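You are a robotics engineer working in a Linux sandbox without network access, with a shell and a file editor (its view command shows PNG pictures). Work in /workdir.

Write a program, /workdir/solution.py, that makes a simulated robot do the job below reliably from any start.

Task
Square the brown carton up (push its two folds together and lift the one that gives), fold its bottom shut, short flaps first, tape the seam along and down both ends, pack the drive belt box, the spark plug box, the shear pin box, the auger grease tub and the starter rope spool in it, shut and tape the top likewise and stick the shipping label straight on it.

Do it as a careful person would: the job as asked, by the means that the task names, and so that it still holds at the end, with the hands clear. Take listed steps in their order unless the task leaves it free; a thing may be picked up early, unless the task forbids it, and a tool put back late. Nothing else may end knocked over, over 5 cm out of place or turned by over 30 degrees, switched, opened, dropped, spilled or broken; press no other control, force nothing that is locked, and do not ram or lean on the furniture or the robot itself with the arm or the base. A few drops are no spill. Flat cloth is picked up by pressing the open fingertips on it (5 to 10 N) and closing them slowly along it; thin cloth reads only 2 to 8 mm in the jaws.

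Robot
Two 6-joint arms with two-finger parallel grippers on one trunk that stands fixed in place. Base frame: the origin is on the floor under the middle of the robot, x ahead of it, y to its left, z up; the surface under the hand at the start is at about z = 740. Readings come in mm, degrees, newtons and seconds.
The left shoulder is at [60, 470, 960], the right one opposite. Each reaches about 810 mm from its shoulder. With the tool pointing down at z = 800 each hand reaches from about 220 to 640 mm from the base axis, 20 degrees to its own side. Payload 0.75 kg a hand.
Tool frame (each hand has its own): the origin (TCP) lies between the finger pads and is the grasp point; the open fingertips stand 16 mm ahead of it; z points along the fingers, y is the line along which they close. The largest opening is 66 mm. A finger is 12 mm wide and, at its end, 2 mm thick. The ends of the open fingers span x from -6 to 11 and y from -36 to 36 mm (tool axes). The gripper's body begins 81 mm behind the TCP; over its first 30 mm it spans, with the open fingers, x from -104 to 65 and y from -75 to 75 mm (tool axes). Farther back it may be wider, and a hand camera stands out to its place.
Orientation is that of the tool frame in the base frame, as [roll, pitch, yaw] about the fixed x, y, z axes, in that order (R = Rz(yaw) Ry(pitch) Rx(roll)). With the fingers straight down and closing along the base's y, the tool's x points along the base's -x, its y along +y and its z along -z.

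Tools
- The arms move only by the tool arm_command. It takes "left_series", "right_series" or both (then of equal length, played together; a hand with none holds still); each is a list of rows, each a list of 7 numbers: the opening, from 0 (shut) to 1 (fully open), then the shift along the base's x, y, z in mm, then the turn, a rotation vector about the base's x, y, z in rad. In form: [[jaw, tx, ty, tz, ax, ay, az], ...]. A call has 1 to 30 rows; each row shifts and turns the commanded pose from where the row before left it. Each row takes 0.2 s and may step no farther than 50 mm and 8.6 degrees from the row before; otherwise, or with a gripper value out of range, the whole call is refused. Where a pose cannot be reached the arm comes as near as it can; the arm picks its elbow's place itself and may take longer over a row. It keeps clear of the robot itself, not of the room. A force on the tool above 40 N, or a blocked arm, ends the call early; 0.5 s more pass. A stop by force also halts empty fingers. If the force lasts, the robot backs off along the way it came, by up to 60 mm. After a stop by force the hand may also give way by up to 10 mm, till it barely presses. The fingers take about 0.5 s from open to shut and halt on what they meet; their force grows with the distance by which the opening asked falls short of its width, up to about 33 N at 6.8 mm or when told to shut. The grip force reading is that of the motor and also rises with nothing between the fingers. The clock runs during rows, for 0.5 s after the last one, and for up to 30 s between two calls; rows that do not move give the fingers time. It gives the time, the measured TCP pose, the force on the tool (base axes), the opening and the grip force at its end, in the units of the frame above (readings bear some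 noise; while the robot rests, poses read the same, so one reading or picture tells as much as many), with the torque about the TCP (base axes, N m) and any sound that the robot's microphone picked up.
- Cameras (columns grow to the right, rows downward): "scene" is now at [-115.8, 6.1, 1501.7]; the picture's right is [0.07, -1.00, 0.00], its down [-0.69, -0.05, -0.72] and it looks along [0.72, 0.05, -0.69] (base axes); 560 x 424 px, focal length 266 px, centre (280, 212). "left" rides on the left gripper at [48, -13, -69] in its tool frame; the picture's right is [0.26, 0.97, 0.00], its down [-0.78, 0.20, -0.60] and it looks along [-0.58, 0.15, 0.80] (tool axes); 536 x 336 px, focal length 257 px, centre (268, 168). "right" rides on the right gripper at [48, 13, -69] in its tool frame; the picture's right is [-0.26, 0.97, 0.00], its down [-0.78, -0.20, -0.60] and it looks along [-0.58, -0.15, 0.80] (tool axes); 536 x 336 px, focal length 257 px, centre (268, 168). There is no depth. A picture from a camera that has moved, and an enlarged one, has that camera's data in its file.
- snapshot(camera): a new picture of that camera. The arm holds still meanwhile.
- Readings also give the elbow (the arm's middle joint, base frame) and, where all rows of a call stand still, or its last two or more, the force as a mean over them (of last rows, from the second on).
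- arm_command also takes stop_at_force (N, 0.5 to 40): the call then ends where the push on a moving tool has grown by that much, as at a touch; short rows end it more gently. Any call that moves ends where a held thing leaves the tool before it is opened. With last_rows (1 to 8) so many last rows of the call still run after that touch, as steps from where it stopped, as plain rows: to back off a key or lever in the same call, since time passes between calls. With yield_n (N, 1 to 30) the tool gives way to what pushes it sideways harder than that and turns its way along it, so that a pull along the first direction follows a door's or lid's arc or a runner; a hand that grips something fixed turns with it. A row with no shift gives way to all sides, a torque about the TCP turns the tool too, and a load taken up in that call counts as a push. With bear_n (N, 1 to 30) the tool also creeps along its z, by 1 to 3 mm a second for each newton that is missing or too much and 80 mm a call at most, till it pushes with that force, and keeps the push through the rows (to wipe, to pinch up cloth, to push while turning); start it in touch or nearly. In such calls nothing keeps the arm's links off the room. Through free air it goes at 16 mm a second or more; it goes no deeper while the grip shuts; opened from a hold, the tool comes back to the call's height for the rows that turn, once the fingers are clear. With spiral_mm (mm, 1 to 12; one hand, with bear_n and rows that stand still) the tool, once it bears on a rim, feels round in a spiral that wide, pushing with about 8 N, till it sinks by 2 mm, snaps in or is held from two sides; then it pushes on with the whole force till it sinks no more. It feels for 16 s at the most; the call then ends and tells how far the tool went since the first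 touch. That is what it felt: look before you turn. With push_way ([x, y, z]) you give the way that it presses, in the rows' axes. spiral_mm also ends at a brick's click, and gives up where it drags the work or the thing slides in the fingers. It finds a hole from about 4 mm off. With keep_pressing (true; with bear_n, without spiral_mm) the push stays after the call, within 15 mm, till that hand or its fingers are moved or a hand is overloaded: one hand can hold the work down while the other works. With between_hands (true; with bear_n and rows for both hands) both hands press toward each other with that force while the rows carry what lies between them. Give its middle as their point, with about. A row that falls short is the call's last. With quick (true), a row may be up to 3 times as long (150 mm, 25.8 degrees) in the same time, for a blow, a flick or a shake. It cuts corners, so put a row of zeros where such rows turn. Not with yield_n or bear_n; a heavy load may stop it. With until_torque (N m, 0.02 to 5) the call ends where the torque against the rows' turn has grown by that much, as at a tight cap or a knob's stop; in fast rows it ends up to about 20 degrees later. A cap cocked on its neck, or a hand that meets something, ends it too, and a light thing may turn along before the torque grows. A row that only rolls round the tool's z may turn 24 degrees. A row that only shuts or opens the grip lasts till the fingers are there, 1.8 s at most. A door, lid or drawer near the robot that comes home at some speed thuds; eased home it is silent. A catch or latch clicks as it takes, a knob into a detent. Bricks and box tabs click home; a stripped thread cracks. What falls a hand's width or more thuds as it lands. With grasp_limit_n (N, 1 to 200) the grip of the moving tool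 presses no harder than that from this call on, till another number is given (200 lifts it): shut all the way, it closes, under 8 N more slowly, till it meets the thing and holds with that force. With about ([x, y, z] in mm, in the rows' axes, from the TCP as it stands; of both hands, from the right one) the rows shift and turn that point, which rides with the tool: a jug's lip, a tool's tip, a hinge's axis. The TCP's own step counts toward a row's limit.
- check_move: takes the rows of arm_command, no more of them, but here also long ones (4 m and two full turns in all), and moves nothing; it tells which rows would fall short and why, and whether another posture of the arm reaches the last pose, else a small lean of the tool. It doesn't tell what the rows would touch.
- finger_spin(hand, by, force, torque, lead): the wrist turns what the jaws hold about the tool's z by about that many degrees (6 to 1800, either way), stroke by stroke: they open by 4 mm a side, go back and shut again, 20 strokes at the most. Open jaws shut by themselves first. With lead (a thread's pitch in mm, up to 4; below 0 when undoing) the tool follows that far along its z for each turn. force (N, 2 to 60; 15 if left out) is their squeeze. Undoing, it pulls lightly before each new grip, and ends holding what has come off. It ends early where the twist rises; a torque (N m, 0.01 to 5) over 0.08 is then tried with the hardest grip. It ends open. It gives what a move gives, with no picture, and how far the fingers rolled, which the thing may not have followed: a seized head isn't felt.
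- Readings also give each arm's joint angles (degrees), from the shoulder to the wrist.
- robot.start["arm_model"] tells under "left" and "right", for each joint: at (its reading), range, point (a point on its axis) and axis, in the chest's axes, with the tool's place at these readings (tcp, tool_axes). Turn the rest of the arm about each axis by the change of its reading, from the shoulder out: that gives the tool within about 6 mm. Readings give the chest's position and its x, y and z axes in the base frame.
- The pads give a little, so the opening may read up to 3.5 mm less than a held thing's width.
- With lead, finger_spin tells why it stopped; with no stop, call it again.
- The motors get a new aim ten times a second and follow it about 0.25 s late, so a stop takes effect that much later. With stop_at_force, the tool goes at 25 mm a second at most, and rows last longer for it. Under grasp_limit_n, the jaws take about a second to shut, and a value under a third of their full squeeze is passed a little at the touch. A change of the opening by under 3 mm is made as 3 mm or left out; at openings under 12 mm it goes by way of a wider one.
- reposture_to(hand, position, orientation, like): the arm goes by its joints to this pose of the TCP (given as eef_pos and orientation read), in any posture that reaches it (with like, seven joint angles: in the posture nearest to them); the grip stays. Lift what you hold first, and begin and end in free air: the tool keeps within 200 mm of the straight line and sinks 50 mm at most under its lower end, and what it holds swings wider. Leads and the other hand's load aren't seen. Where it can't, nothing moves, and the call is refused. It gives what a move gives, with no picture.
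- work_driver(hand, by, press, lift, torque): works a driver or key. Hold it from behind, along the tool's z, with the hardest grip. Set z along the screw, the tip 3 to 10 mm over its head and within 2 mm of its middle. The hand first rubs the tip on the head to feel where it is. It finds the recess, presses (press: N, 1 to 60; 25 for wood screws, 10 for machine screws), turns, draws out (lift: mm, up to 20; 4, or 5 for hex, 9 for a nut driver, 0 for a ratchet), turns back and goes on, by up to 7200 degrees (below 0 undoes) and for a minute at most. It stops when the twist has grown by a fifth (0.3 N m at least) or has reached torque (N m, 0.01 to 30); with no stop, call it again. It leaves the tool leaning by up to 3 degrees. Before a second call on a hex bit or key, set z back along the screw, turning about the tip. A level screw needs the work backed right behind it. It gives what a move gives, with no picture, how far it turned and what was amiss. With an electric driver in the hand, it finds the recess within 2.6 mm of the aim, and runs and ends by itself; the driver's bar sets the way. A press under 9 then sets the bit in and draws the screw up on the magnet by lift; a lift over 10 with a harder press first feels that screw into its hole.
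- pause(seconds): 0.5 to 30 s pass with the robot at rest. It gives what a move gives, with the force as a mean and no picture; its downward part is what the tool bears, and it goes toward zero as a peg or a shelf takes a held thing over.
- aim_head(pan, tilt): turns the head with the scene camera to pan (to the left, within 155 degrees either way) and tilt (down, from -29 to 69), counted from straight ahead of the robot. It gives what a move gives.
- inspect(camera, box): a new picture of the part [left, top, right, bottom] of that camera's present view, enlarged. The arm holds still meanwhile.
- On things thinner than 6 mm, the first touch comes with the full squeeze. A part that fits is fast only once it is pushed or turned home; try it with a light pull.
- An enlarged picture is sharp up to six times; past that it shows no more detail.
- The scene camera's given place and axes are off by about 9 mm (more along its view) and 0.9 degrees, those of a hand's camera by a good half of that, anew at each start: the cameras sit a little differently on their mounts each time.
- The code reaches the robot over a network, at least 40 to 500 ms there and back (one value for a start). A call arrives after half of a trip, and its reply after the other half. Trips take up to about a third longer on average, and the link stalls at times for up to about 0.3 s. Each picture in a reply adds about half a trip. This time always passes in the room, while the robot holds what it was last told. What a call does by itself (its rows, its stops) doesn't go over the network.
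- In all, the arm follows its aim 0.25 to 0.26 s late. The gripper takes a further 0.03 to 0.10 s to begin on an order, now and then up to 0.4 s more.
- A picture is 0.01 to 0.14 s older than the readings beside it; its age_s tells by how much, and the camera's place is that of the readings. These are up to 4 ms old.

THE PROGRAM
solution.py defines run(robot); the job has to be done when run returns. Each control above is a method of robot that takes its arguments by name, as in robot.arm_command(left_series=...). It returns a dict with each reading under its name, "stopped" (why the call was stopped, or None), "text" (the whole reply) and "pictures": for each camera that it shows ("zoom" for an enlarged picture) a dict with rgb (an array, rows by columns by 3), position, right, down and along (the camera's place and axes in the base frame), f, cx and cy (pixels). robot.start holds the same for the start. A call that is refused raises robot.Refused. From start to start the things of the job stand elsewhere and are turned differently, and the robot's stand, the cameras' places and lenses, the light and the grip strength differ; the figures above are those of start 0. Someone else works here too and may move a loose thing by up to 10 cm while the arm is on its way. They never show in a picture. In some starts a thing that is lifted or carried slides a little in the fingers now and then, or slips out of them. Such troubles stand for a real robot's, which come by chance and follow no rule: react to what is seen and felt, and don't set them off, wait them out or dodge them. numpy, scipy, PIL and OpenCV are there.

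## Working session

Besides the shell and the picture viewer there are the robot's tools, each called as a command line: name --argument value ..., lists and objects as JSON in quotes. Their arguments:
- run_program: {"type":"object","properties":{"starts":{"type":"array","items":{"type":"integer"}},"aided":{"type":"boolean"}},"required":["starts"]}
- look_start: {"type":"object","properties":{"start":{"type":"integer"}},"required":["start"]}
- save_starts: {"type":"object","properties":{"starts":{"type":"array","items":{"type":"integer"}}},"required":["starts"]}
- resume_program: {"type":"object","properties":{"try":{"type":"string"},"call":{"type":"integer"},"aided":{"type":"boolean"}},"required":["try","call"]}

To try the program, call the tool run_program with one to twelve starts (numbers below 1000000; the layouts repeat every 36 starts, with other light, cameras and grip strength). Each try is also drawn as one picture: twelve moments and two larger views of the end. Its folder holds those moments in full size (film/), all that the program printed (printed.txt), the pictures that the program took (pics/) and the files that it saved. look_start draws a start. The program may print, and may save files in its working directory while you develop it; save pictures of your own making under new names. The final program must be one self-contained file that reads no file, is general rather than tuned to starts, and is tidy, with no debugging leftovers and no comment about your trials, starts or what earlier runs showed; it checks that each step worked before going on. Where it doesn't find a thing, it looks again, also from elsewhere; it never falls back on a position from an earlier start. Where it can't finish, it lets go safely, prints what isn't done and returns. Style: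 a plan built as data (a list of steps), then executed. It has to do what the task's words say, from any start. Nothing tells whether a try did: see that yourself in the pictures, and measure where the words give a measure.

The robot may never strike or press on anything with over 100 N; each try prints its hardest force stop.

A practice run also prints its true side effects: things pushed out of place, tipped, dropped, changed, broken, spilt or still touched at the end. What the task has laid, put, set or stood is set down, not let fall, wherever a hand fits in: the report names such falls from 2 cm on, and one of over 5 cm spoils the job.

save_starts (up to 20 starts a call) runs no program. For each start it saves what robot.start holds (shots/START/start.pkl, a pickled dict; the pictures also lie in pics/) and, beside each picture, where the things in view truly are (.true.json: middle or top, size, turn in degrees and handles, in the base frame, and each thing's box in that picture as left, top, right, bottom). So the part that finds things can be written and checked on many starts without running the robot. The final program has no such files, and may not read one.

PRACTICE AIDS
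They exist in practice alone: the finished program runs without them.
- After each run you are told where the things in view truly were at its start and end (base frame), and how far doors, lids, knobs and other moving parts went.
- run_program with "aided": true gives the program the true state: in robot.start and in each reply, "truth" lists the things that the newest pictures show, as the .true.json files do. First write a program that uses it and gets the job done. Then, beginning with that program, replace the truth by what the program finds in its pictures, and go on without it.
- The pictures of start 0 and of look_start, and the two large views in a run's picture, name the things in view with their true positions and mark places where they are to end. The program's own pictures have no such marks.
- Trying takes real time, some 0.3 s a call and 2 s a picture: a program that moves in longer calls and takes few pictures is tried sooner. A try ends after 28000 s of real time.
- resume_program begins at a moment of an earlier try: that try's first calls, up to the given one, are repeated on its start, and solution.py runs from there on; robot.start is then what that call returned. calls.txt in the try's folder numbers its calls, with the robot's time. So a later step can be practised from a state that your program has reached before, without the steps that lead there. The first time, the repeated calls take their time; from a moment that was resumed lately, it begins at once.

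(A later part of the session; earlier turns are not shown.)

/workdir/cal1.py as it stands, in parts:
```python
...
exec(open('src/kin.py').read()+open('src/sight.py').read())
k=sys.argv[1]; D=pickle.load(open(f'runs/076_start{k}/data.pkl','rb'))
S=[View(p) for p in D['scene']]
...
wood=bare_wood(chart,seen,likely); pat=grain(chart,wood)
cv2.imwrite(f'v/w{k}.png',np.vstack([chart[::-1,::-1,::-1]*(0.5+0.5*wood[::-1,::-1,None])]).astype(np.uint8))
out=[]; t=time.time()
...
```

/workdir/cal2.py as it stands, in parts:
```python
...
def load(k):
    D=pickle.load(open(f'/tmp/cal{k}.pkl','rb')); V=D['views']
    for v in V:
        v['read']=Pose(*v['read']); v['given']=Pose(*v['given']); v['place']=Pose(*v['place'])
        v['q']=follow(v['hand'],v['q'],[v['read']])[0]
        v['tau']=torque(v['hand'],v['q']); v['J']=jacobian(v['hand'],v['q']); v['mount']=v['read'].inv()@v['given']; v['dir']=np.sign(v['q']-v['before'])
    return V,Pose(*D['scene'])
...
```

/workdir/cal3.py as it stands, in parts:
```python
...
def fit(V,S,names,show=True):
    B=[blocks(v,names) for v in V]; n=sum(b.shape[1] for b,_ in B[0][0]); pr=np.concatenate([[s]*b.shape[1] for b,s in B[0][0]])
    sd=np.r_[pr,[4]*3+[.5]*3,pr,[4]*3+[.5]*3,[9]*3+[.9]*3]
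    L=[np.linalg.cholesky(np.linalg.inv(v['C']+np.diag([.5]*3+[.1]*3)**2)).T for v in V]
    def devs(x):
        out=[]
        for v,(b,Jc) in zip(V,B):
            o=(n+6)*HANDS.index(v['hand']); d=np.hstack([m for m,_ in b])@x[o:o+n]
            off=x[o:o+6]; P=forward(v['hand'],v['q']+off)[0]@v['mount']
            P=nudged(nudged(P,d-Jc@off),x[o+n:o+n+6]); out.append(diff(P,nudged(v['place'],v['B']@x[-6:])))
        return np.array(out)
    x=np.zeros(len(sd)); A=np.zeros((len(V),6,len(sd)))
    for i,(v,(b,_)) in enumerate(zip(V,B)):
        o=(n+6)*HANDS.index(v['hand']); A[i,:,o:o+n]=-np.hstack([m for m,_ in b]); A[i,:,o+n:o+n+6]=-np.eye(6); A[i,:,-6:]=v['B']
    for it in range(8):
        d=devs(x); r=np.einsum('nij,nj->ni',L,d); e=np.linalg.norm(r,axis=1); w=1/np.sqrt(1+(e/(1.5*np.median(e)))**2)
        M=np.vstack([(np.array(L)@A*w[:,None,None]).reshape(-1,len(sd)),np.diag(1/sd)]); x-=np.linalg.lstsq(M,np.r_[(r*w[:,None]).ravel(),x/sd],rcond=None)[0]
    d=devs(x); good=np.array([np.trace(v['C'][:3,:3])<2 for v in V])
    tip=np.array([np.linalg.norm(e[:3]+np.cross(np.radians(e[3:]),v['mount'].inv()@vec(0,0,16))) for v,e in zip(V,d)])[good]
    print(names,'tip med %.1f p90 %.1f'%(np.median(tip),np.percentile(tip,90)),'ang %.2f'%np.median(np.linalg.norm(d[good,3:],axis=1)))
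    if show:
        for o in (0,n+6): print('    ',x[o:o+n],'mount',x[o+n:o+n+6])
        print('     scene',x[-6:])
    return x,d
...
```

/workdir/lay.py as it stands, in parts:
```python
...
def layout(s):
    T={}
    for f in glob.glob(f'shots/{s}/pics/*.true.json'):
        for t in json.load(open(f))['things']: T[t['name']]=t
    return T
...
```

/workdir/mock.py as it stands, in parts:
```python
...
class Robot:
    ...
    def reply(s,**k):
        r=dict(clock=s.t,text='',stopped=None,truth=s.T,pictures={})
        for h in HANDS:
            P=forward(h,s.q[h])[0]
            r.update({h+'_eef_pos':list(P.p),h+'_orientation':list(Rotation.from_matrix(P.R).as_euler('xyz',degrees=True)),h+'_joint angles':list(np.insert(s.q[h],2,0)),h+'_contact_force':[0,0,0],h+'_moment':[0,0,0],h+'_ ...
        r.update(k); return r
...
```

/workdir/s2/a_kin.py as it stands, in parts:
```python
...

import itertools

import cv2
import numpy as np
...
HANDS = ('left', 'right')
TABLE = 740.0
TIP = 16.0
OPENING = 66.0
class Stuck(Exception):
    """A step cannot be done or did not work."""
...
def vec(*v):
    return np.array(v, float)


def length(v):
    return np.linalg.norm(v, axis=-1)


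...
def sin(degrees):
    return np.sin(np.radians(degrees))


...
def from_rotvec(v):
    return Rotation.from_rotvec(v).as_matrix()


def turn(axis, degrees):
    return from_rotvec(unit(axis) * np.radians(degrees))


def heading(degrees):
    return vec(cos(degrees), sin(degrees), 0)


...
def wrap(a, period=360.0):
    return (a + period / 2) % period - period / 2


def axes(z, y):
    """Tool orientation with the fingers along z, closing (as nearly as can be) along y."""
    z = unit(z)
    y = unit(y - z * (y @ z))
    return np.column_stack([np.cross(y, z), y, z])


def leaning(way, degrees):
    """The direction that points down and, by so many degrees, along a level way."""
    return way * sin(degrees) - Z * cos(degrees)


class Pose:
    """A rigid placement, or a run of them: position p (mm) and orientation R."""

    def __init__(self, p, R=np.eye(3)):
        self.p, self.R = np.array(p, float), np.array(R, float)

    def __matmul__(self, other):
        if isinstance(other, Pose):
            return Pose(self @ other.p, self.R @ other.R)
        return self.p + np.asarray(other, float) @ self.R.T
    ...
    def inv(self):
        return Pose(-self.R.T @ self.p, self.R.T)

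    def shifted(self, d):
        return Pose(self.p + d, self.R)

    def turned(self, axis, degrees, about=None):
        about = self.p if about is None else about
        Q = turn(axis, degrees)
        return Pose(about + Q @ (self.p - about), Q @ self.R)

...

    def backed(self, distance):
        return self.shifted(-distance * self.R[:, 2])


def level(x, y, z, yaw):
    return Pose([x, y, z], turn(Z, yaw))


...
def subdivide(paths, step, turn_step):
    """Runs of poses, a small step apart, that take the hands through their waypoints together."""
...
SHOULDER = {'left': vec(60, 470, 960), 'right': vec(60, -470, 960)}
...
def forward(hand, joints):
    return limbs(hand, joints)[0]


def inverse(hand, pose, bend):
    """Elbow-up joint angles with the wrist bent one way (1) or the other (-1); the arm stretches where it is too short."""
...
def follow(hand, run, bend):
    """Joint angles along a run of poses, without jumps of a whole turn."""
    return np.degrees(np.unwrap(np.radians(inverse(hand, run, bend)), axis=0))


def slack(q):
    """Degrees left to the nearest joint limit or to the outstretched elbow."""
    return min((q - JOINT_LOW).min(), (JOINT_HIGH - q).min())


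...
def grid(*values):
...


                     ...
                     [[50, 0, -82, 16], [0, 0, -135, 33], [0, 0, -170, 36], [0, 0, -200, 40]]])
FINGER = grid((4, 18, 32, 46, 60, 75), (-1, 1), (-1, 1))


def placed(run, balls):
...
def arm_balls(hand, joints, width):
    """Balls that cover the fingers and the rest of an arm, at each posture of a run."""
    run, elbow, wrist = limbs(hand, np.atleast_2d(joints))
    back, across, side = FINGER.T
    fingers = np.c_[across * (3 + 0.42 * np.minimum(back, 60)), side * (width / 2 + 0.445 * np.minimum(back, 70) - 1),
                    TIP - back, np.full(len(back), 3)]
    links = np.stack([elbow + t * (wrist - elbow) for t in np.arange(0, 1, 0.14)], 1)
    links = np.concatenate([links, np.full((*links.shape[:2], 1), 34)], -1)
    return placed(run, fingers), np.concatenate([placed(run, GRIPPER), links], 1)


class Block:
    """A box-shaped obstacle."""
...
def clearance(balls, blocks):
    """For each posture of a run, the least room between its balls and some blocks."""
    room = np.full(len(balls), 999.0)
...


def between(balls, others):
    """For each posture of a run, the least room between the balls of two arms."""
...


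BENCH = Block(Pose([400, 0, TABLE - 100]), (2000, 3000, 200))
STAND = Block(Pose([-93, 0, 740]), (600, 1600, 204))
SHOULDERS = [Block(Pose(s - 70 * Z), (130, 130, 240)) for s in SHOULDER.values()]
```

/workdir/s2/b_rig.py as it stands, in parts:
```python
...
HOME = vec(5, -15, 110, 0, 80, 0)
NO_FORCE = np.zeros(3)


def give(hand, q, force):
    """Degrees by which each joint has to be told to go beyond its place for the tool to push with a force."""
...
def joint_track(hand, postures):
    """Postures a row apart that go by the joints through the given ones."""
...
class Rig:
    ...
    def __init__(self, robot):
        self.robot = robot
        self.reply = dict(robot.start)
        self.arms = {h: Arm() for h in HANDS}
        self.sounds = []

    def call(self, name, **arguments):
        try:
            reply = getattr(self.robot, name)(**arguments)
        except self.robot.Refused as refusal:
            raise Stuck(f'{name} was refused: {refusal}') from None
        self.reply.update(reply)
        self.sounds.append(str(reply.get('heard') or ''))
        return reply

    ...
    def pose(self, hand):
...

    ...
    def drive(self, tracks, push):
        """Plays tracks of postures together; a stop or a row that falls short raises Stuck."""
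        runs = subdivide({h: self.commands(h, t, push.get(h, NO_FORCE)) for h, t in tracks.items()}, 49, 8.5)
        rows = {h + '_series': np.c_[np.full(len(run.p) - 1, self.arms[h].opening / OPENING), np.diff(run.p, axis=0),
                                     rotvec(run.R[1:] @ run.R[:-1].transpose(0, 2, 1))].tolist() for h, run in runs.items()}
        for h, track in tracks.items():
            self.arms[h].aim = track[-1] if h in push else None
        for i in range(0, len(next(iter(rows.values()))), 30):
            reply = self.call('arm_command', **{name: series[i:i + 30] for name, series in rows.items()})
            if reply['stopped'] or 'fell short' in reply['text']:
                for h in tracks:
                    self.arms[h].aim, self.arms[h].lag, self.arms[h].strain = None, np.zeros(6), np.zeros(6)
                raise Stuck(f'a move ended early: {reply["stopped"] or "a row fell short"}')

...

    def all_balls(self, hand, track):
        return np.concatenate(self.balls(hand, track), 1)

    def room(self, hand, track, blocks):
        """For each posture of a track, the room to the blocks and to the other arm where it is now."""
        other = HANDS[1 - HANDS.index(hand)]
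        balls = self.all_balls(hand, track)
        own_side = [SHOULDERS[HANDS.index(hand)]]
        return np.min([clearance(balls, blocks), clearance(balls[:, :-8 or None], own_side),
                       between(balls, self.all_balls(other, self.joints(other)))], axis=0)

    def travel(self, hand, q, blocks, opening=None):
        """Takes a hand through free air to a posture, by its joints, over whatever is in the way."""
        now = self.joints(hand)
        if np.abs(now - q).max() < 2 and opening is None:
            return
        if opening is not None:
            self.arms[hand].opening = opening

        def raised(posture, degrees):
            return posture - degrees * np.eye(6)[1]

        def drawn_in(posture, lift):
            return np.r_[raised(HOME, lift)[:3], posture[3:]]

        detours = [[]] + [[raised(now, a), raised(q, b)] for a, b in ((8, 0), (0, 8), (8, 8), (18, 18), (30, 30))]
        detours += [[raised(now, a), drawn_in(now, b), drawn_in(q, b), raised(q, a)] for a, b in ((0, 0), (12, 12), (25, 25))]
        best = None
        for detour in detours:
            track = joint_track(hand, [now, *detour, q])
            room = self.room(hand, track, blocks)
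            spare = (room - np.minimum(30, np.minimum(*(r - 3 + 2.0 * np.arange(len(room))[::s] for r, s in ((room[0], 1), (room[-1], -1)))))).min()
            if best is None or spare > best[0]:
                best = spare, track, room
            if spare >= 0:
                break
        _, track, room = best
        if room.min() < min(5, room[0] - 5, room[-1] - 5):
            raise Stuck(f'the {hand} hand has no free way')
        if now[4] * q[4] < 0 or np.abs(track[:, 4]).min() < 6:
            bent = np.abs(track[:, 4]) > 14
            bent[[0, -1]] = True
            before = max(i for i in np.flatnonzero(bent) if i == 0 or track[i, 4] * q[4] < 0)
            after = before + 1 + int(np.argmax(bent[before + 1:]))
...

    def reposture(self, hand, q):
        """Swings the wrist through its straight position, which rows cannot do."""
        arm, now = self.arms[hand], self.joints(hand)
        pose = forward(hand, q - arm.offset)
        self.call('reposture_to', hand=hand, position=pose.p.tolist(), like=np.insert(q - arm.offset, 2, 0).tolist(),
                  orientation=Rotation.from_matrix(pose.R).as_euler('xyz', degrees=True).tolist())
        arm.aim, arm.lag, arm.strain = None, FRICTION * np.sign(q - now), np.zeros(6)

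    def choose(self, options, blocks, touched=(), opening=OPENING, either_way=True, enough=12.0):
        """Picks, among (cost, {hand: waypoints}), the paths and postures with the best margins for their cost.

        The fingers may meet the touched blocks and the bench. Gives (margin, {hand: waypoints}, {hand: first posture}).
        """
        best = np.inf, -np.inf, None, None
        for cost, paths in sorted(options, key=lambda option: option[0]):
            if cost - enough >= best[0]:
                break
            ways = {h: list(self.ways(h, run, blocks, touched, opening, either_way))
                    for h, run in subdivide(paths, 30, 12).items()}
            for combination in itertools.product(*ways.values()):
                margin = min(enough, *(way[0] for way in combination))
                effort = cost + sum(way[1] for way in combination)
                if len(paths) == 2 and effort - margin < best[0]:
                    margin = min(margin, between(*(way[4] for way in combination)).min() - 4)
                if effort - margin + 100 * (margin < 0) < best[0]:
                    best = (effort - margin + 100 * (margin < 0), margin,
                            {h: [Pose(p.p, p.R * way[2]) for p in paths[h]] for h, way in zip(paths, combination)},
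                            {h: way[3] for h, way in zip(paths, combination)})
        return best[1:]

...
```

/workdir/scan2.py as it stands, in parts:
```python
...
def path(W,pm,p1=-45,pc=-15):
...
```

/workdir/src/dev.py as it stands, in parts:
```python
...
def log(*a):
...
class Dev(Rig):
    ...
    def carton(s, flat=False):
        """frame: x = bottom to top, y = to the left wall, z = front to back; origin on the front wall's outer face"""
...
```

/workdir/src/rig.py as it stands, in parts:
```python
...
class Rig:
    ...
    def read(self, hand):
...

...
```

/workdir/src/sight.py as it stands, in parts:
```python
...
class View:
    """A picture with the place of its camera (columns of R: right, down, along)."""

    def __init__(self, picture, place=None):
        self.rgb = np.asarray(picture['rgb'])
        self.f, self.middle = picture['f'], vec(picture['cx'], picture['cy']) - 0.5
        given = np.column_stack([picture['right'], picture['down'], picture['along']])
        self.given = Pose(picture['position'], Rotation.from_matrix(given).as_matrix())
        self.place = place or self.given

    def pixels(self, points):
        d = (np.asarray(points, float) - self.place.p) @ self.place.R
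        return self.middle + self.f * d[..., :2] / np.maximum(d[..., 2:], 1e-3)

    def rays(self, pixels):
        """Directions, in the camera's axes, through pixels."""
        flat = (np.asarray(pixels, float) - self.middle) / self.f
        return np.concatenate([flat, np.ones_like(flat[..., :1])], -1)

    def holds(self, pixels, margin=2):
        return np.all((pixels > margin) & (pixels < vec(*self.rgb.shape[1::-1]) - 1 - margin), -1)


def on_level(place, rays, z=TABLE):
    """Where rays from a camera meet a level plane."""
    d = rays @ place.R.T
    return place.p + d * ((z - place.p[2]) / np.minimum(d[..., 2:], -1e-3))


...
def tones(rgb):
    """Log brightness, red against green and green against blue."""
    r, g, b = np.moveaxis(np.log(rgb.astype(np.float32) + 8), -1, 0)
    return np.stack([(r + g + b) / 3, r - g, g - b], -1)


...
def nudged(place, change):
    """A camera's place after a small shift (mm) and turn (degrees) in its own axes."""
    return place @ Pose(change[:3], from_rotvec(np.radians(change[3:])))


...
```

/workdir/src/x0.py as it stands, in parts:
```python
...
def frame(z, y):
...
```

```bash
cd /workdir; cat > s2/c_sight.py <<'EOF'


# ---------------------------------------------------------------- pictures

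class View:
    """A picture with the place of its camera (columns of R: right, down, along)."""

    def __init__(self, picture):
        self.rgb = np.asarray(picture['rgb'])
        self.f, self.middle = picture['f'], vec(picture['cx'], picture['cy']) - 0.5
        given = np.column_stack([picture['right'], picture['down'], picture['along']])
        self.place = self.given = Pose(picture['position'], Rotation.from_matrix(given).as_matrix())

    def pixels(self, points):
        d = (np.asarray(points, float) - self.place.p) @ self.place.R
        return self.middle + self.f * d[..., :2] / np.maximum(d[..., 2:], 1e-3)

    def rays(self, pixels):
        """Directions, in the camera's axes, through pixels."""
        flat = (np.asarray(pixels, float) - self.middle) / self.f
        return np.concatenate([flat, np.ones_like(flat[..., :1])], -1)

    def holds(self, pixels, margin=2):
        return np.all((pixels > margin) & (pixels < vec(*self.rgb.shape[1::-1]) - 1 - margin), -1)


def on_level(place, rays, z=TABLE):
    """Where rays from a camera meet a level plane."""
    d = rays @ place.R.T
    return place.p + d * ((z - place.p[2]) / np.minimum(d[..., 2:], -1e-3))


def nudged(place, change):
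    """A camera's place after a small shift (mm) and turn (degrees) in its own axes."""
    return place @ Pose(change[:3], from_rotvec(np.radians(change[3:])))


def sample(image, pixels):
    pixels = np.asarray(pixels, np.float32)
    return cv2.remap(image, pixels[..., 0], pixels[..., 1], cv2.INTER_LINEAR, borderMode=cv2.BORDER_REPLICATE)


def blur(image, sigma):
    return cv2.GaussianBlur(image, (0, 0), sigma)


def grown(mask, radius):
    """A mask widened, or with a radius under zero narrowed, by so many pixels."""
    disc = cv2.getStructuringElement(cv2.MORPH_ELLIPSE, (2 * abs(radius) + 1,) * 2)
    return (cv2.dilate if radius > 0 else cv2.erode)(mask.astype(np.uint8), disc) > 0


def tones(rgb):
    """Log brightness, red against green and green against blue."""
    r, g, b = np.moveaxis(np.log(rgb.astype(np.float32) + 8), -1, 0)
    return np.stack([(r + g + b) / 3, r - g, g - b], -1)


# ---------------------------------------------------------------- calibration on the grain of the bench

# The bench as seen from above, a millimetre to the pixel: rows run along x, columns along y.
CORNER = vec(140, -760, TABLE)
CHART = CORNER + np.moveaxis(np.indices((660, 1520, 1)), 0, -1)[:, :, 0]
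MID_BENCH = (np.abs(CHART[..., 0] - 475) < 215) & (np.abs(CHART[..., 1]) < 600)


def wood_grain(view, likely):
    """The fine pattern of the bare wood that a view shows, free of light and shade, and where that wood is."""
    pattern, bare = np.zeros(likely.shape, np.float32), np.zeros(likely.shape, bool)
    coarse = CHART[::10, ::10]
    cells = 10 * np.argwhere(view.holds(view.pixels(coarse)) & (length(coarse - view.place.p) < 2 * (view.place.p[2] - TABLE)))
    if len(cells) < 80:
        return pattern, bare
    window = tuple(slice(a, b + 1) for a, b in zip(cells.min(0), cells.max(0)))
    pixels = view.pixels(CHART[window])
    chart = sample(view.rgb, pixels)
    seen = view.holds(pixels) & (length(CHART[window] - view.place.p) < 2 * (view.place.p[2] - TABLE))
    lit = seen & likely[window] & (chart.max(-1) > 90)
    if lit.sum() < 5000:
        return pattern, bare
    tone = blur(tones(chart), 1.5)
    tone -= np.median(tone[lit & (tone[..., 0] > np.percentile(tone[lit, 0], 85) - 0.25)], axis=0)
    wood = seen & (np.abs(tone[..., 0] + 0.05) < 0.33) & (np.abs(tone[..., 1]) < 0.06) & (np.abs(tone[..., 2]) < 0.16)
    wood = grown(grown(grown(wood, 6), -15), 5) & grown(seen, -4)
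    light, weight = tones(chart)[..., 0] * wood, wood.astype(np.float32)
    fine, broad = (blur(light, s) / (blur(weight, s) + 1e-6) for s in (1.3, 6))
    pattern[window], bare[window] = np.tanh((fine - broad) / 0.04) * wood, wood
    return pattern, bare


class Grain:
    """The pattern of the bench top as the scene camera shows it, to which the hand cameras are tied."""

    def __init__(self, views):
        patterns, bare = np.sum([wood_grain(view, MID_BENCH) for view in views], axis=0, dtype=np.float32)
        self.pattern, self.bare, self.place = patterns / np.maximum(bare, 1), bare > 0, views[0].place

    def swung(self, view, own, reach):
        """A camera's place, turned by up to so many degrees so that the grain it shows lies best on the pattern."""
        cells = np.argwhere(np.abs(own) > 0.25)
        cells = tuple(cells[np.random.default_rng(0).permutation(len(cells))[:1000]].T)
        rays = ((CHART[cells] - view.place.p) @ view.place.R).astype(np.float32)
        target, best = blur(self.pattern, 1.5), (0.0, view.place)
        across = np.arange(-reach, reach + 0.1, 0.6)
        for roll in np.arange(-reach, reach + 0.1, 1.2):
            turns = view.place.R @ from_rotvec(np.radians(grid(across, across, [roll])))
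            d = rays @ turns.transpose(0, 2, 1).astype(np.float32)
            hits = d[..., :2] * (np.float32(TABLE - view.place.p[2]) / d[..., 2:]) + (view.place.p - CORNER)[:2].astype(np.float32)
            scores = sample(target, hits[..., ::-1]) @ own[cells]
            if scores.max() > best[0]:
                best = scores.max(), Pose(view.place.p, turns[scores.argmax()])
        return best[1]

    def matches(self, own, own_bare, reach, half=20):
        """Patches found in both patterns: their points in each, and weights that tell how sure each direction is."""
        found, edge = [], half + reach
        filled = cv2.blur((own_bare & self.bare).astype(np.float32), (2 * half + 1, 2 * half + 1))
        for i, j in edge + half * np.argwhere(filled[edge:-edge:half, edge:-edge:half] > 0.7):
            fit = cv2.matchTemplate(self.pattern[i - edge:i + edge + 1, j - edge:j + edge + 1],
                                    own[i - half:i + half + 1, j - half:j + half + 1], cv2.TM_CCOEFF_NORMED)
            a, b = np.unravel_index(fit.argmax(), fit.shape)
            if fit[a, b] < 0.6 or not (0 < a < 2 * reach and 0 < b < 2 * reach):
                continue
            c = fit[a - 1:a + 2, b - 1:b + 2].astype(float)
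            twist = (c[0, 2] + c[2, 0] - c[0, 0] - c[2, 2]) / 4
            bend, ways = np.linalg.eigh([[2 * c[1, 1] - c[0, 1] - c[2, 1], twist], [twist, 2 * c[1, 1] - c[1, 0] - c[1, 2]]])
            slope = vec(c[2, 1] - c[0, 1], c[1, 2] - c[1, 0]) / 2
            peak = vec(a, b) - reach + np.clip(ways @ (ways.T @ slope / np.maximum(bend, 0.01)), -1, 1)
            weight = (ways * np.sqrt(np.maximum(bend - 0.008, 0) / (1.05 - fit[a, b]))).T
            found.append((CHART[i, j], CHART[i, j] + [*peak, 0], weight))
        return [np.array(column) for column in zip(*found)] if len(found) >= 15 else None

    def tie(self, view, reach):
        """Rays of a hand camera and of the scene camera that meet on the bench, with their weights; None if unsure."""
        own, own_bare = wood_grain(view, self.bare)
        if own_bare.sum() < 8000:
            return None
        view.place = self.swung(view, own, reach)
        for search in (9, 4):
            found = self.matches(*wood_grain(view, self.bare), search)
            if found is None:
                return None
            rays, (points, weights) = view.rays(view.pixels(found[0])), found[1:]
            change = least_squares(lambda c: np.r_[misses(nudged(view.place, c), rays, points, weights).ravel(), c / 30],
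                                   np.zeros(6), loss='cauchy', f_scale=0.5).x
            view.place = nudged(view.place, change)
        good = length(misses(view.place, rays, points, weights)) < 1.0
        if good.sum() < max(15, 0.6 * len(good)):
            return None
        return rays[good], (points[good] - self.place.p) @ self.place.R, weights[good]


def misses(place, rays, points, weights):
    return np.einsum('nij,nj->ni', weights, (on_level(place, rays) - points)[:, :2])


# How far the joints, a hand camera's mount (twice) and the scene camera may be from what is given for them.
ARM_DOUBT = vec(1.5, 1.5, 1.5, 3, 3, 3, 4, 4, 6, 0.5, 0.5, 0.5)
DOUBT = np.r_[ARM_DOUBT, ARM_DOUBT, 7, 7, 18, 0.9, 0.9, 0.9]


def calibrate(ties, scene):
    """Joint offsets and camera mounts of both arms, and the scene camera's error, that make all ties agree."""
    def residuals(x):
        out = [x / DOUBT]
        for hand, joints, mount, rays, scene_rays, weights in ties:
            own = x[12 * HANDS.index(hand):][:12]
            place = nudged(forward(hand, joints + own[:6]) @ mount, own[6:])
            out.append(misses(place, rays, on_level(nudged(scene, x[24:]), scene_rays), weights).ravel() * 8 / np.sqrt(len(rays) + 30))
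        return np.concatenate(out)

    x = least_squares(residuals, np.zeros(30), x_scale=DOUBT).x
    return least_squares(residuals, x, x_scale=DOUBT, loss='soft_l1').x
EOF
cat > t_cal.py <<'EOF'
import pickle,sys,time
exec(open('s2/a_kin.py').read()+open('s2/c_sight.py').read())
np.set_printoptions(precision=2,suppress=True,linewidth=220)
POST={'left':[[24,16,80,21,75,12],[32,21,72,-2,76,96],[39,39,35,25,90,129],[7,14,104,45,71,95],[39,0,110,-24,51,104],[51,-3,132,-80,36,-44],[55,33,48,-28,78,-123],[63,39,61,-49,89,-150]],
'right':[[29,10,90,26,82,-30],[46,51,37,40,88,22],[34,-5,92,16,88,63],[22,-7,111,10,53,129],[50,31,61,-16,62,150],[60,17,78,10,67,105],[72,19,75,-33,75,-78],[54,16,97,-49,32,-148]]}
k=sys.argv[1]; D=pickle.load(open(f'runs/076_start{k}/data.pkl','rb'))
t=time.time(); G=Grain([View(p) for p in D['scene']]); print('grain',time.time()-t, G.bare.sum())
cv2.imwrite(f'v/w{k}.png',(128+120*G.pattern[::-1,::-1]).astype(np.uint8))
ties=[]; t=time.time()
for r in D['hand']:
    v=View(r['pic']); h=r['hand']; P=Pose(*r['read']); q=inverse(h,P,np.sign(r['q'][4])); q=r['q']+wrap(q-r['q'])
    m=G.tie(v,7.2); print(len(m[0]) if m else 'x',end=' ',flush=True)
    if m: ties.append(((h,q,P.inv()@v.given,*m),v.place))
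print((time.time()-t)/len(D['hand']))
t=time.time(); xa=calibrate([a for a,_ in ties],G.place); print(time.time()-t, xa)
def report(x):
    e=[]
    for (h,q,*_),_p in ties:
        o=12*HANDS.index(h); e.append(forward(h,q+x[o:o+6])@(TIP*Z)-forward(h,q+xa[o:o+6])@(TIP*Z))
    e=length(np.array(e)); S=CHART[::50,::50][MID_BENCH[::50,::50]]; r=(S-G.place.p)@G.place.R
    print('tip med %.1f max %.1f'%(np.median(e),e.max()),'scene',length(on_level(nudged(G.place,x[24:]),r)-on_level(nudged(G.place,xa[24:]),r)).max().round(1))
sel=[a for a,_ in ties if any(np.abs(a[1]-p).max()<4 for p in POST[a[0]])]
t=time.time(); x=calibrate(sel,G.place); print(len(sel),time.time()-t,x); report(x)
for n in (2,4,6):
    report(calibrate([a for h in HANDS for a in [b for b in sel if b[0]==h][:n]],G.place))
pickle.dump(xa,open(f'/tmp/x{k}.pkl','wb'))
EOF
(python3 t_cal.py 17 > /tmp/o17 2>&1 & python3 t_cal.py 3 > /tmp/o3 2>&1; wait); cat /tmp/o17 /tmp/o3
```

```text
grain 0.7100019454956055 582247
98 334 230 132 30 178 147 45 51 94 195 221 143 97 104 128 194 301 173 245 64 62 113 373 167 152 42 54 105 x 120 202 32 209 93 32 169 108 64 145 176 160 173 67 20 19 119 123 74 24 95 107 153 93 x x 70 89 190 118 199 x 139 88 87 262 77 251 21 93 110 236 139 193 123 102 80 135 42 338 150 124 181 259 211 180 183 174 x 135 126 155 280 40 29 x 1.3223377565542858
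10.957947492599487 [ -1.76  -0.59   1.03   4.23   0.68  -0.44  -6.12  -0.53  -4.96   0.24   0.43  -0.38  -0.49  -0.06   0.08   2.88   0.41  -5.69  -2.74  -4.22  12.71   0.25  -3.11   4.46  -7.24  -3.27 -16.95  -0.66   0.45  -0.15]
16 0.9068160057067871 [ -1.56  -0.18   0.24   4.14   0.79  -0.19  -4.61  -1.4   -3.2    0.14   0.14  -0.05  -0.83   0.06  -0.02   2.89   0.49  -0.38  -6.89  -3.97  11.93   0.21   0.06   0.21  -8.58  -1.78 -14.68  -0.45   0.71   0.12]
tip med 3.6 max 5.5 scene 7.7
tip med 5.1 max 6.7 scene 9.4
tip med 4.3 max 6.8 scene 7.1
tip med 4.5 max 7.3 scene 9.8
grain 0.7725999355316162 534743
114 17 27 132 x x 159 30 79 16 235 189 170 x x x 150 292 154 224 x 15 x 335 138 60 63 72 17 x 80 182 269 143 53 51 130 70 95 31 208 126 106 23 103 59 62 72 x 23 24 28 96 x 19 x 54 23 168 90 233 43 x x 89 206 34 241 39 36 19 119 x 128 x 64 53 82 21 256 105 x 116 204 139 135 65 98 110 100 173 105 106 213 98 x 1.2415796269973118
8.330840826034546 [  0.42   0.29  -0.12  -3.29   2.37   1.5   -2.1   -0.81  -0.87  -0.3    0.01  -0.45   0.22  -0.16   0.58   0.74  -0.92   0.07   1.88  -1.01  -9.44  -0.58   0.11   0.18   2.68  -9.47 -31.33  -0.05  -0.75  -0.49]
14 1.4158601760864258 [  0.66   0.1   -0.01  -3.29   2.33   1.9   -0.45  -0.6    0.6   -0.25  -0.31  -0.22   0.21  -0.22   0.59   0.76  -0.79   0.15   0.15  -0.13  -9.69  -0.55   0.3    0.19  -0.66  -6.74 -30.52   0.08  -0.54  -0.41]
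tip med 1.4 max 3.2 scene 2.4
tip med 1.8 max 4.8 scene 11.8
tip med 1.3 max 2.2 scene 2.7
tip med 1.4 max 3.2 scene 2.0
```

```bash
cd /workdir; python3 - <<'EOF'
import re
s=open('s2/c_sight.py').read()
i=s.index('def calibrate')
s=s[:i]+'''def calibrate(ties, scene):
    """Joint offsets and camera mounts of both arms, and the scene camera's error, that make the ties agree."""
    def tie_misses(x):
        for hand, joints, mount, rays, scene_rays, weights in ties:
            own = x[12 * HANDS.index(hand):][:12]
            place = nudged(forward(hand, joints + own[:6]) @ mount, own[6:])
            yield misses(place, rays, on_level(nudged(scene, x[24:]), scene_rays), weights).ravel()

    def residuals(x):
        return np.concatenate([x / DOUBT] + [m * t / np.sqrt(len(m) + 60) for m, t in zip(tie_misses(x), trust)])

    x = np.zeros(30)
    for _ in range(5):
        spread = np.array([np.sqrt(np.mean(m ** 2)) for m in tie_misses(x)])
        trust = 5 / np.median(spread) / (1 + (spread / np.median(spread) / 2) ** 2)
        x = least_squares(residuals, x, x_scale=DOUBT, max_nfev=3).x
    return x
'''
open('s2/c_sight.py','w').write(s)
s=open('t_cal.py').read()
s=s.replace("for r in D['hand']:\n","import os\nfor r in ([] if os.path.exists(f'/tmp/ties{k}.pkl') else D['hand']):\n").replace("print((time","if ties: pickle.dump(ties,open(f'/tmp/ties{k}.pkl','wb'))\nties=pickle.load(open(f'/tmp/ties{k}.pkl','rb'))\nprint((time").replace("print(len(m[0]) if m else 'x',end=' ',flush=True)","pass")
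open('t_cal.py','w').write(s)
EOF
export OMP_NUM_THREADS=1; (for k in 17 22; do python3 t_cal.py $k; done > /tmp/o17 2>&1 & for k in 3 34; do python3 t_cal.py $k; done > /tmp/o3 2>&1; wait); cat /tmp/o17 /tmp/o3
```

```text
grain 0.6605303287506104 582247
0.9288282891114553
9.029891729354858 [ -1.51  -0.57   0.69   4.14   0.63  -0.06  -5.27  -1.79  -3.62   0.14   0.17   0.07  -0.73  -0.16   0.19   2.92   0.44  -0.52  -6.77  -4.03  12.56   0.22  -0.06   0.33  -5.92  -0.97 -15.06  -0.45   0.54   0.08]
16 1.3448007106781006 [ -1.56  -0.11   0.13   4.12   0.82  -0.18  -4.91  -1.58  -3.19   0.11   0.15   0.01  -0.88   0.02   0.     2.89   0.48  -0.39  -6.91  -4.01  12.05   0.21   0.05   0.23  -9.08  -2.34 -14.72  -0.46   0.74   0.17]
tip med 2.0 max 3.5 scene 2.9
tip med 3.1 max 6.1 scene 5.2
tip med 2.5 max 3.5 scene 3.5
tip med 3.1 max 4.4 scene 3.3
grain 0.8931589126586914 514209
0.7078438699245453
4.92560338973999 [-1.46 -0.47  0.51  3.93  0.13  0.03 -1.57  1.37 -5.75 -0.3   0.11 -0.39 -0.44  0.44 -0.9   1.72  1.27 -1.13 -9.01  1.12  1.28 -0.05 -0.   -0.37 -3.03  2.17 -1.76  1.29 -1.05  0.2 ]
16 1.2194428443908691 [-1.49 -0.46  0.42  3.89  0.14  0.35 -0.84  0.87 -5.39 -0.38 -0.14 -0.16 -0.49  0.43 -0.89  1.71  1.23 -1.48 -7.79  0.91  0.09 -0.04 -0.29 -0.1  -1.17  3.71 -2.18  1.42 -1.14  0.23]
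tip med 0.6 max 0.8 scene 2.6
tip med 1.2 max 5.6 scene 12.3
tip med 1.5 max 2.3 scene 2.5
tip med 1.4 max 2.1 scene 2.6
grain 0.695300817489624 534743
0.9159469157457352
7.582095623016357 [  0.58   0.11  -0.08  -3.3    2.32   1.48  -1.15  -0.83  -0.09  -0.25  -0.08  -0.45   0.17  -0.2    0.62   0.75  -0.91   0.04   1.56  -1.21 -10.23  -0.62   0.12   0.26  -1.1   -4.54 -29.88   0.24  -0.53  -0.41]
14 1.3038690090179443 [  0.66   0.09  -0.    -3.29   2.34   1.89  -0.48  -0.61   0.47  -0.27  -0.3   -0.22   0.22  -0.23   0.6    0.76  -0.79   0.15   0.14  -0.13  -9.71  -0.55   0.3    0.2   -0.56  -6.62 -30.69   0.09  -0.55  -0.42]
tip med 0.7 max 1.1 scene 1.4
tip med 1.5 max 3.2 scene 11.5
tip med 1.8 max 2.2 scene 3.3
tip med 0.7 max 1.5 scene 1.5
grain 0.4458599090576172 465462
0.6300507709383965
5.957302570343018 [-0.33 -0.01 -0.14  1.2  -0.76 -2.02  4.28  0.44 -2.64 -0.42  0.17  0.09  1.07  0.08  0.03 -3.55 -1.   -2.53  1.95  0.64  8.12  0.01  0.15 -0.1   2.33  4.13 -2.6   0.2  -0.67 -0.55]
16 0.7920854091644287 [-0.58 -0.17  0.07  1.27 -0.74 -2.12  4.82  2.64 -3.43 -0.26  0.17  0.09  1.08 -0.11  0.27 -3.47 -1.15 -2.56  2.07  0.01  7.47  0.03  0.17 -0.2   2.    4.26 -5.96  0.19 -0.72 -0.66]
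tip med 1.6 max 3.0 scene 3.3
tip med 3.9 max 7.9 scene 6.6
tip med 3.4 max 4.9 scene 4.2
tip med 1.1 max 3.6 scene 3.3
```

```bash
cd /workdir; python3 - <<'EOF'
s=open('s2/b_rig.py').read()
s=s.replace("""NO_FORCE = np.zeros(3)
""","""NO_FORCE = np.zeros(3)

Way = namedtuple('Way', 'score margin path postures')
""")
s=s.replace("""        self.sounds = []
""","""        self.sounds = ''
""").replace("""        self.sounds.append(str(reply.get('heard') or ''))""","""        self.sounds += str(reply.get('heard') or '')""")
s=s.replace("'fell short' in reply['text']","'out of reach' in reply['text']").replace('"a row fell short"','"out of reach"')
i=s.index('    def all_balls'); j=s.index('    def reposture')
s=s[:i]+'''    def room(self, hand, track, blocks):
        """For each posture of a track, the room to the blocks and to the other arm where it is now."""
        other = HANDS[1 - HANDS.index(hand)]
        balls, others = (np.concatenate(self.balls(*arm), 1) for arm in ((hand, track), (other, self.joints(other))))
        return np.min([clearance(balls, blocks), clearance(balls[:, :-LINK_BALLS], [SHOULDERS[hand]]), between(balls, others)], axis=0)

    def travel(self, hand, q, blocks, opening=None):
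        """Takes a hand through free air to a posture, by its joints, over whatever is in the way."""
        arm, now = self.arms[hand], self.joints(hand)
        if np.abs(now - q).max() < 2.5 and opening in (None, arm.opening):
            return
        arm.opening = arm.opening if opening is None else opening

        def raised(posture, degrees):
            return posture - degrees * np.eye(6)[1]

        def drawn_in(posture, lift):
            return np.r_[raised(HOME, lift)[:3], posture[3:]]

        lifts = [(8, 0), (0, 8), (8, 8), (18, 0), (0, 18), (18, 18), (30, 30)]
        detours = [[]] + [[raised(now, a), raised(q, b)] for a, b in lifts]
        detours += [[raised(now, a), drawn_in(now, a), drawn_in(q, a), raised(q, a)] for a in (0, 12, 25)]
        best = -np.inf, None
        for detour in detours:
            track = joint_track(hand, [now, *detour, q])
            room, ramp = self.room(hand, track, [BENCH, *blocks]), 2.0 * np.arange(len(track)) - 4
            wanted = np.minimum(25, np.minimum(room[0] + ramp, room[-1] + ramp[::-1]))
            if room.min() >= min(5, room[0] - 5, room[-1] - 5) and (room - wanted).min() > best[0]:
                best = (room - wanted).min(), track
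            if best[0] >= 0:
                break
        track = best[1]
        if track is None:
            raise Stuck(f'the {hand} hand has no free way')
        if now[4] * np.sign(q[4]) < 6:
            bend = track[:, 4] * np.sign(q[4])
            before, after = np.sum(bend < -14), min(np.sum(bend < 14), len(track) - 1)
            if before > 1:
                self.drive({hand: track[:before]}, {})
            self.reposture(hand, track[after])
            track = joint_track(hand, [self.joints(hand), *track[after:]])
        self.drive({hand: track}, {})

'''+s[j:s.index('    def choose')]+'''    def ways(self, hand, options, blocks, touched=(), opening=OPENING, enough=12.0):
        """The best ways for a hand to follow one of some paths, given as (cost, waypoints); a low score is good.

        The margin is the least of the joints' slack and the room left. The fingers may meet the bench and the touched blocks.
        """
        found = []
        for cost, path in sorted(options, key=lambda option: option[0]):
            if found and cost - enough > min(way.score for way in found) + 2:
                break
            corners = Pose([p.p for p in path], [p.R for p in path])
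            for bend in (1, -1):
                postures = inverse(hand, corners, bend)
                if slack(postures) < -2:
                    continue
                track = follow(hand, subdivide({hand: path}, 30, 12)[hand], bend)
                read = track - self.arms[hand].offset
                margin = min(enough, slack(read) - 1, slack(track) + 2, (bend * read[:, 4]).min() - 12)
                if margin > 0:
                    fingers, body = self.balls(hand, track, opening)
                    margin = min(margin, clearance(fingers, blocks).min(), clearance(body, [BENCH, *blocks, *touched]).min(),
                                 clearance(body[:, :-LINK_BALLS], [SHOULDERS[hand]]).min())
                if margin > 0:
                    found.append(Way(cost + 0.005 * np.abs(track[0] - HOME).sum() + (bend < 0) - margin, margin, path, postures))
        return sorted(found, key=lambda way: way.score)

    def choose(self, variants, blocks, touched=(), opening=OPENING, enough=12.0):
        """Among variants, each {hand: options}, the best {hand: way} in which the arms keep clear of each other."""
        found = []
        for variant in variants:
            ways = []
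            for hand, options in variant.items():
                ways.append(self.ways(hand, options, blocks, touched, opening, enough) if all(ways) else [])
            found += [dict(zip(variant, together)) for together in itertools.product(*ways)]
        for choice in sorted(found, key=lambda choice: sum(way.score for way in choice.values())):
            balls = [np.concatenate(self.balls(h, way.postures, opening), 1) for h, way in choice.items()]
            if len(balls) == 1 or between(*balls).min() > 4:
                return choice
        raise Stuck('the hands cannot get there')
'''
open('s2/b_rig.py','w').write(s)
s=open('s2/a_kin.py').read()
s=s.replace("import itertools\n","import itertools\nfrom collections import namedtuple\n")
s=s.replace("SHOULDERS = [Block(Pose(s - 70 * Z), (130, 130, 240)) for s in SHOULDER.values()]","SHOULDERS = {hand: Block(Pose(p - 70 * Z), (130, 130, 240)) for hand, p in SHOULDER.items()}")
s=s.replace("FINGER = grid((4, 18, 32, 46, 60, 75), (-1, 1), (-1, 1))\n","FINGER = grid((4, 18, 32, 46, 60, 75), (-1, 1), (-1, 1))\nLINK_BALLS = 8\n").replace("for t in np.arange(0, 1, 0.14)], 1)","for t in np.linspace(0, 1, LINK_BALLS)], 1)")
s=s.replace("""    def backed(self, distance):
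        return self.shifted(-distance * self.R[:, 2])
""","""    def backed(self, distance):
        return self.shifted(-distance * self.R[:, 2])

    def rolled(self, degrees=180):
        return self.turned(self.R[:, 2], degrees)
""")
open('s2/a_kin.py','w').write(s)
EOF
cat > s2/d_things.py <<'EOF'


# ---------------------------------------------------------------- the things on the bench

LONG, SHORT, WALL, FLAP, BOARD = 220.0, 150.0, 101.0, 76.0, 3.2
SHORT_SIDES, LONG_SIDES = (0, 2), (1, 3)
HALF = vec(LONG / 2 + BOARD, SHORT / 2 + BOARD)
ON_FLAPS, UPRIGHT = 916.5, 844.0  # height of the rim
FLAT_TOP, FLOOR = 751.0, 749.0


class Carton:
    """Four walls and eight flaps.

    The frame lies in the middle of the rim that is being worked on, with x along the seam and z out of the opening.
    Sides 0 to 3 face +x, +y, -x and -y; shear is the angle between the walls; flaps count inward from in line with them.
    """

    def __init__(self, rim, shear, flaps, far_flaps):
        self.rim, self.shear, self.flaps, self.far_flaps = rim, shear, vec(*flaps), vec(*far_flaps)

    @classmethod
    def lying(cls, middle, yaw, shear=2.0):
        """The carton on its front wall, with its bottom as the rim."""
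        R = np.column_stack([heading(yaw), -Z, heading(yaw + 90)])
        return cls(Pose(vec(*middle[:2], TABLE + BOARD + SHORT / 2 * sin(shear)) + WALL / 2 * R[:, 2], R), shear, [0] * 4, [0] * 4)

    @property
    def middle(self):
        return self.rim @ (-WALL / 2 * Z)

    @property
    def stands(self):
        return self.rim.R[2, 2] > 0.9

    def at(self, rim):
        return Carton(rim, self.shear, self.flaps, self.far_flaps)

    def reversed(self):
        """The same carton with the seam counted from its other end."""
        return Carton(self.rim.rolled(), self.shear, np.roll(self.flaps, 2), np.roll(self.far_flaps, 2))

    def wall(self, side):
        """A wall's frame, in the middle of its edge at the rim: x along that edge and y outward."""
        middle = (LONG / 2 * X, SHORT / 2 * heading(self.shear))[side % 2] * (1 if side < 2 else -1)
        R = turn(Z, (self.shear - 180, 0, self.shear, 180)[side])
        return self.rim @ Pose(middle + BOARD / 2 * R[:, 1], R)

    def flap(self, side, angle, far=False):
        """A flap's frame, in the middle of its crease: x along the crease, y out of its outer face, z to its free edge."""
        drop = 4.0 * (side in SHORT_SIDES)
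        crease = Pose((drop - WALL) * Z, turn(Y, 180)) if far else Pose(-drop * Z)
        return self.wall(side) @ crease @ Pose(0 * Z, turn(X, angle))

    def panels(self, without=()):
        """Walls, flaps (but for those on some sides of the rim) and far flaps, as blocks."""
        walls, flaps, far_flaps = [], [], []
        for side, width in enumerate((SHORT, LONG) * 2):
            height = WALL - 8.0 * (side in SHORT_SIDES)
            walls.append(Block(self.wall(side) @ Pose(-WALL / 2 * Z), (width + BOARD, BOARD, height)))
            far_flaps.append(Block(self.flap(side, self.far_flaps[side], True) @ Pose(FLAP / 2 * Z), (width - 4, BOARD, FLAP)))
            if side not in without:
                flaps.append(Block(self.flap(side, self.flaps[side]) @ Pose(FLAP / 2 * Z), (width - 4, BOARD, FLAP)))
        return walls + flaps + far_flaps

    def blocks(self):
        if self.shear < 10:
            return [Block(level(*self.middle, self.rim.yaw), (LONG + SHORT + 4, WALL + 2 * FLAP, 14))]
        return self.panels()


class Good:
    """One of the things to pack: its length, width and height, and its slot (x, y) in the carton."""

    def __init__(self, name, size, slot, is_round=False):
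        self.name, self.size, self.slot, self.is_round = name, vec(*size), slot, is_round
        self.pose = None

    def outline(self):
        """Points on its edges, in its own frame."""
        if self.is_round:
            return np.array([heading(a) + z * Z for a in range(0, 360, 30) for z in (-1, 1)]) * self.size / 2
        return grid(np.linspace(-1, 1, 5), (-1, 1), (-1, 1)) * self.size / 2

    def blocks(self):
        if self.pose is None:
            return []
        if self.is_round:
            return [Block(self.pose.rolled(a), self.size * [0.92, 0.4, 1]) for a in (0, 45, 90, 135)]
        return [Block(self.pose, self.size)]


GOODS = [('drive belt box', (115, 48, 26), (-40, -33)),
         ('spark plug box', (86, 26, 24), (-57, 33)),
         ('shear pin box', (64, 42, 28), (60, -33)),
         ('auger grease tub', (49, 49, 36), (17, 33), True),
         ('starter rope spool', (48, 48, 30), (73, 33), True)]

# The tape gun's frame lies in its roller, with x from the handle to the head and z along the roller's axle.
ROLLER = 12.0
GUN_PARTS = [((-234, 33.5, 0), (120, 22, 32)), ((-105.5, 59.5, 0), (108, 108, 56)), ((-85, 22, 0), (196, 68, 56))]
GUN_BALLS = np.vstack([[[x, 33.5, 0, 18] for x in (-280, -250, -220, -170, -140)],
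                       [[*(vec(-105.5, 59.5, z) + 42 * heading(a)), 12] for a in range(0, 360, 40) for z in (-15, 15)],
                       grid((-70, -35, 0), [0], (-16, 16), [12])])
GUN_GRIP = Pose([-201.6, 33.5, -9.4], axes(leaning(X, 50), -Y))  # the tool in the frame of the gun as it hangs in the jaws


class Gun:
    def __init__(self, pose):
        self.pose = pose  # where it lies, or lay before it was taken
        self.grip = None  # the tool in its frame while it is held

    def blocks(self):
        return [] if self.grip else [Block(self.pose @ Pose(middle), size) for middle, size in GUN_PARTS]


LABEL = vec(114, 76)


class Feeder:
    """The label's feeder; its frame lies in the middle of the waiting label, with x from the label's free end inward."""

    def __init__(self, pose):
        self.pose = pose

    def blocks(self):
        return [Block(self.pose @ Pose([26, 0, -38]), (118, 120, 74))]


class Leaflet:
    """The board with the instructions; its frame lies in the middle of its foot, with x toward its back."""

    def __init__(self, pose):
        self.pose = pose

    def blocks(self):
        return [Block(self.pose @ Pose([96, 0, 132], turn(Y, 36)), (10, 420, 328))]
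EOF
python3 - <<'EOF'
exec(open('/workdir/s2/a_kin.py').read()+open('/workdir/s2/b_rig.py').read())
for h in HANDS: P=forward(h,HOME); print(P.p,P.R.round(2))
from lay import layout
for k in (2,16,34): print([t for n,t in layout(k).items() if 'carton' not in n and t['size'][0]>150])
EOF
grep -n "" runs/076_start3/calls.txt | head -12; python3 - <<'EOF'
import pickle
for k in (3,17,22,34):
    D=pickle.load(open(f'/workdir/runs/076_start{k}/data.pkl','rb'))
    print(k,[(n,t.get('centre'),t.get('size'),t.get('yaw'),t.get('tilt')) for n,t in D['truth'].items() if 'brown carton ' not in n and t['size'][0]>70])
EOF
```

```text
[ 355.01046058  444.18992908 1040.10029311] [[-0.99  0.09  0.09]
 [ 0.09  1.   -0.01]
 [-0.09  0.   -1.  ]]
[ 355.01046058 -444.18992908 1040.10029311] [[-0.99 -0.09  0.09]
 [-0.09  1.    0.01]
 [-0.09  0.   -1.  ]]
[{'name': 'leaflet', 'centre': [758.0, 136.0, 873.0], 'size': [420.0, 193.0, 265.0], 'yaw': -92.0, 'tilt': 0, 'foot_top_z': [740.0, 1005.0], 'box': [0, 173, 202, 336]}]
[{'name': 'leaflet', 'centre': [710.0, -38.0, 873.0], 'size': [420.0, 193.0, 265.0], 'yaw': -97.0, 'tilt': 0, 'foot_top_z': [740.0, 1005.0], 'box': [0, 157, 285, 336]}]
[{'name': 'leaflet', 'centre': [741.0, -17.0, 873.0], 'size': [420.0, 193.0, 265.0], 'yaw': -92.0, 'tilt': 0, 'foot_top_z': [740.0, 1005.0], 'box': [0, 162, 191, 336]}]
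1:1 4.0 s arm_command
2:2 5.3 s aim_head
3:3 5.4 s snapshot
4:4 5.5 s inspect
5:5 5.6 s inspect
6:6 5.8 s inspect
7:7 5.9 s inspect
8:8 6.0 s inspect
9:9 6.2 s inspect
10:10 6.3 s inspect
11:11 6.5 s inspect
12:12 9.6 s arm_command
3 [('drive belt box', [306.0, 386.0, 753.0], [115.0, 48.0, 26.0], 144.0, 0), ('spark plug box', [317.0, 224.0, 752.0], [86.0, 26.0, 24.0], -9.0, 0), ('shipping label', [451.0, -316.0, 815.0], [76.0, 114.0, 0.0], -80.0, 0), ('label feeder', [477.0, -311.0, 777.0], [120.0, 118.0, 75.0], -80.0, 0), ('red tape gun', [378.0, -494.0, 769.0], [307.0, 125.0, 58.0], -6.0, 0), ('brown carton', [382.0, 10.0, 742.0], [220.0, 101.0, 4.0], -78.0, 0)]
17 [('drive belt box', [622.0, 79.0, 753.0], [115.0, 48.0, 26.0], -84.0, 0), ('spark plug box', [289.0, 264.0, 752.0], [86.0, 26.0, 24.0], -65.0, 0), ('shipping label', [653.0, -327.0, 815.0], [76.0, 114.0, 0.0], -82.0, 0), ('red tape gun', [436.0, -359.0, 769.0], [307.0, 125.0, 58.0], 6.0, 0), ('label feeder', [679.0, -323.0, 777.0], [120.0, 118.0, 75.0], -82.0, 0), ('brown carton', [366.0, -19.0, 742.0], [220.0, 101.0, 4.0], -83.0, 0)]
22 [('drive belt box', [562.0, 139.0, 753.0], [115.0, 48.0, 26.0], -174.0, 0), ('spark plug box', [374.0, 417.0, 752.0], [86.0, 26.0, 24.0], 113.0, 0), ('shipping label', [515.0, -275.0, 815.0], [76.0, 114.0, 0.0], -90.0, 0), ('label feeder', [541.0, -275.0, 777.0], [120.0, 118.0, 75.0], -90.0, 0), ('red tape gun', [374.0, -416.0, 769.0], [307.0, 125.0, 58.0], 10.0, 0), ('brown carton', [370.0, 70.0, 742.0], [220.0, 101.0, 4.0], -90.0, 0)]
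34 [('drive belt box', [572.0, -156.0, 753.0], [115.0, 48.0, 26.0], -109.0, 0), ('spark plug box', [510.0, 172.0, 752.0], [86.0, 26.0, 24.0], -34.0, 0), ('shipping label', [610.0, -383.0, 815.0], [76.0, 114.0, 0.0], -80.0, 0), ('leaflet', [741.0, -17.0, 873.0], [420.0, 193.0, 265.0], -92.0, 0), ('red tape gun', [376.0, -452.0, 769.0], [307.0, 125.0, 58.0], 24.0, 0), ('label feeder', [635.0, -378.0, 777.0], [120.0, 118.0, 75.0], -80.0, 0), ('brown carton', [335.0, 44.0, 742.0], [220.0, 101.0, 4.0], -81.0, 0)]
```

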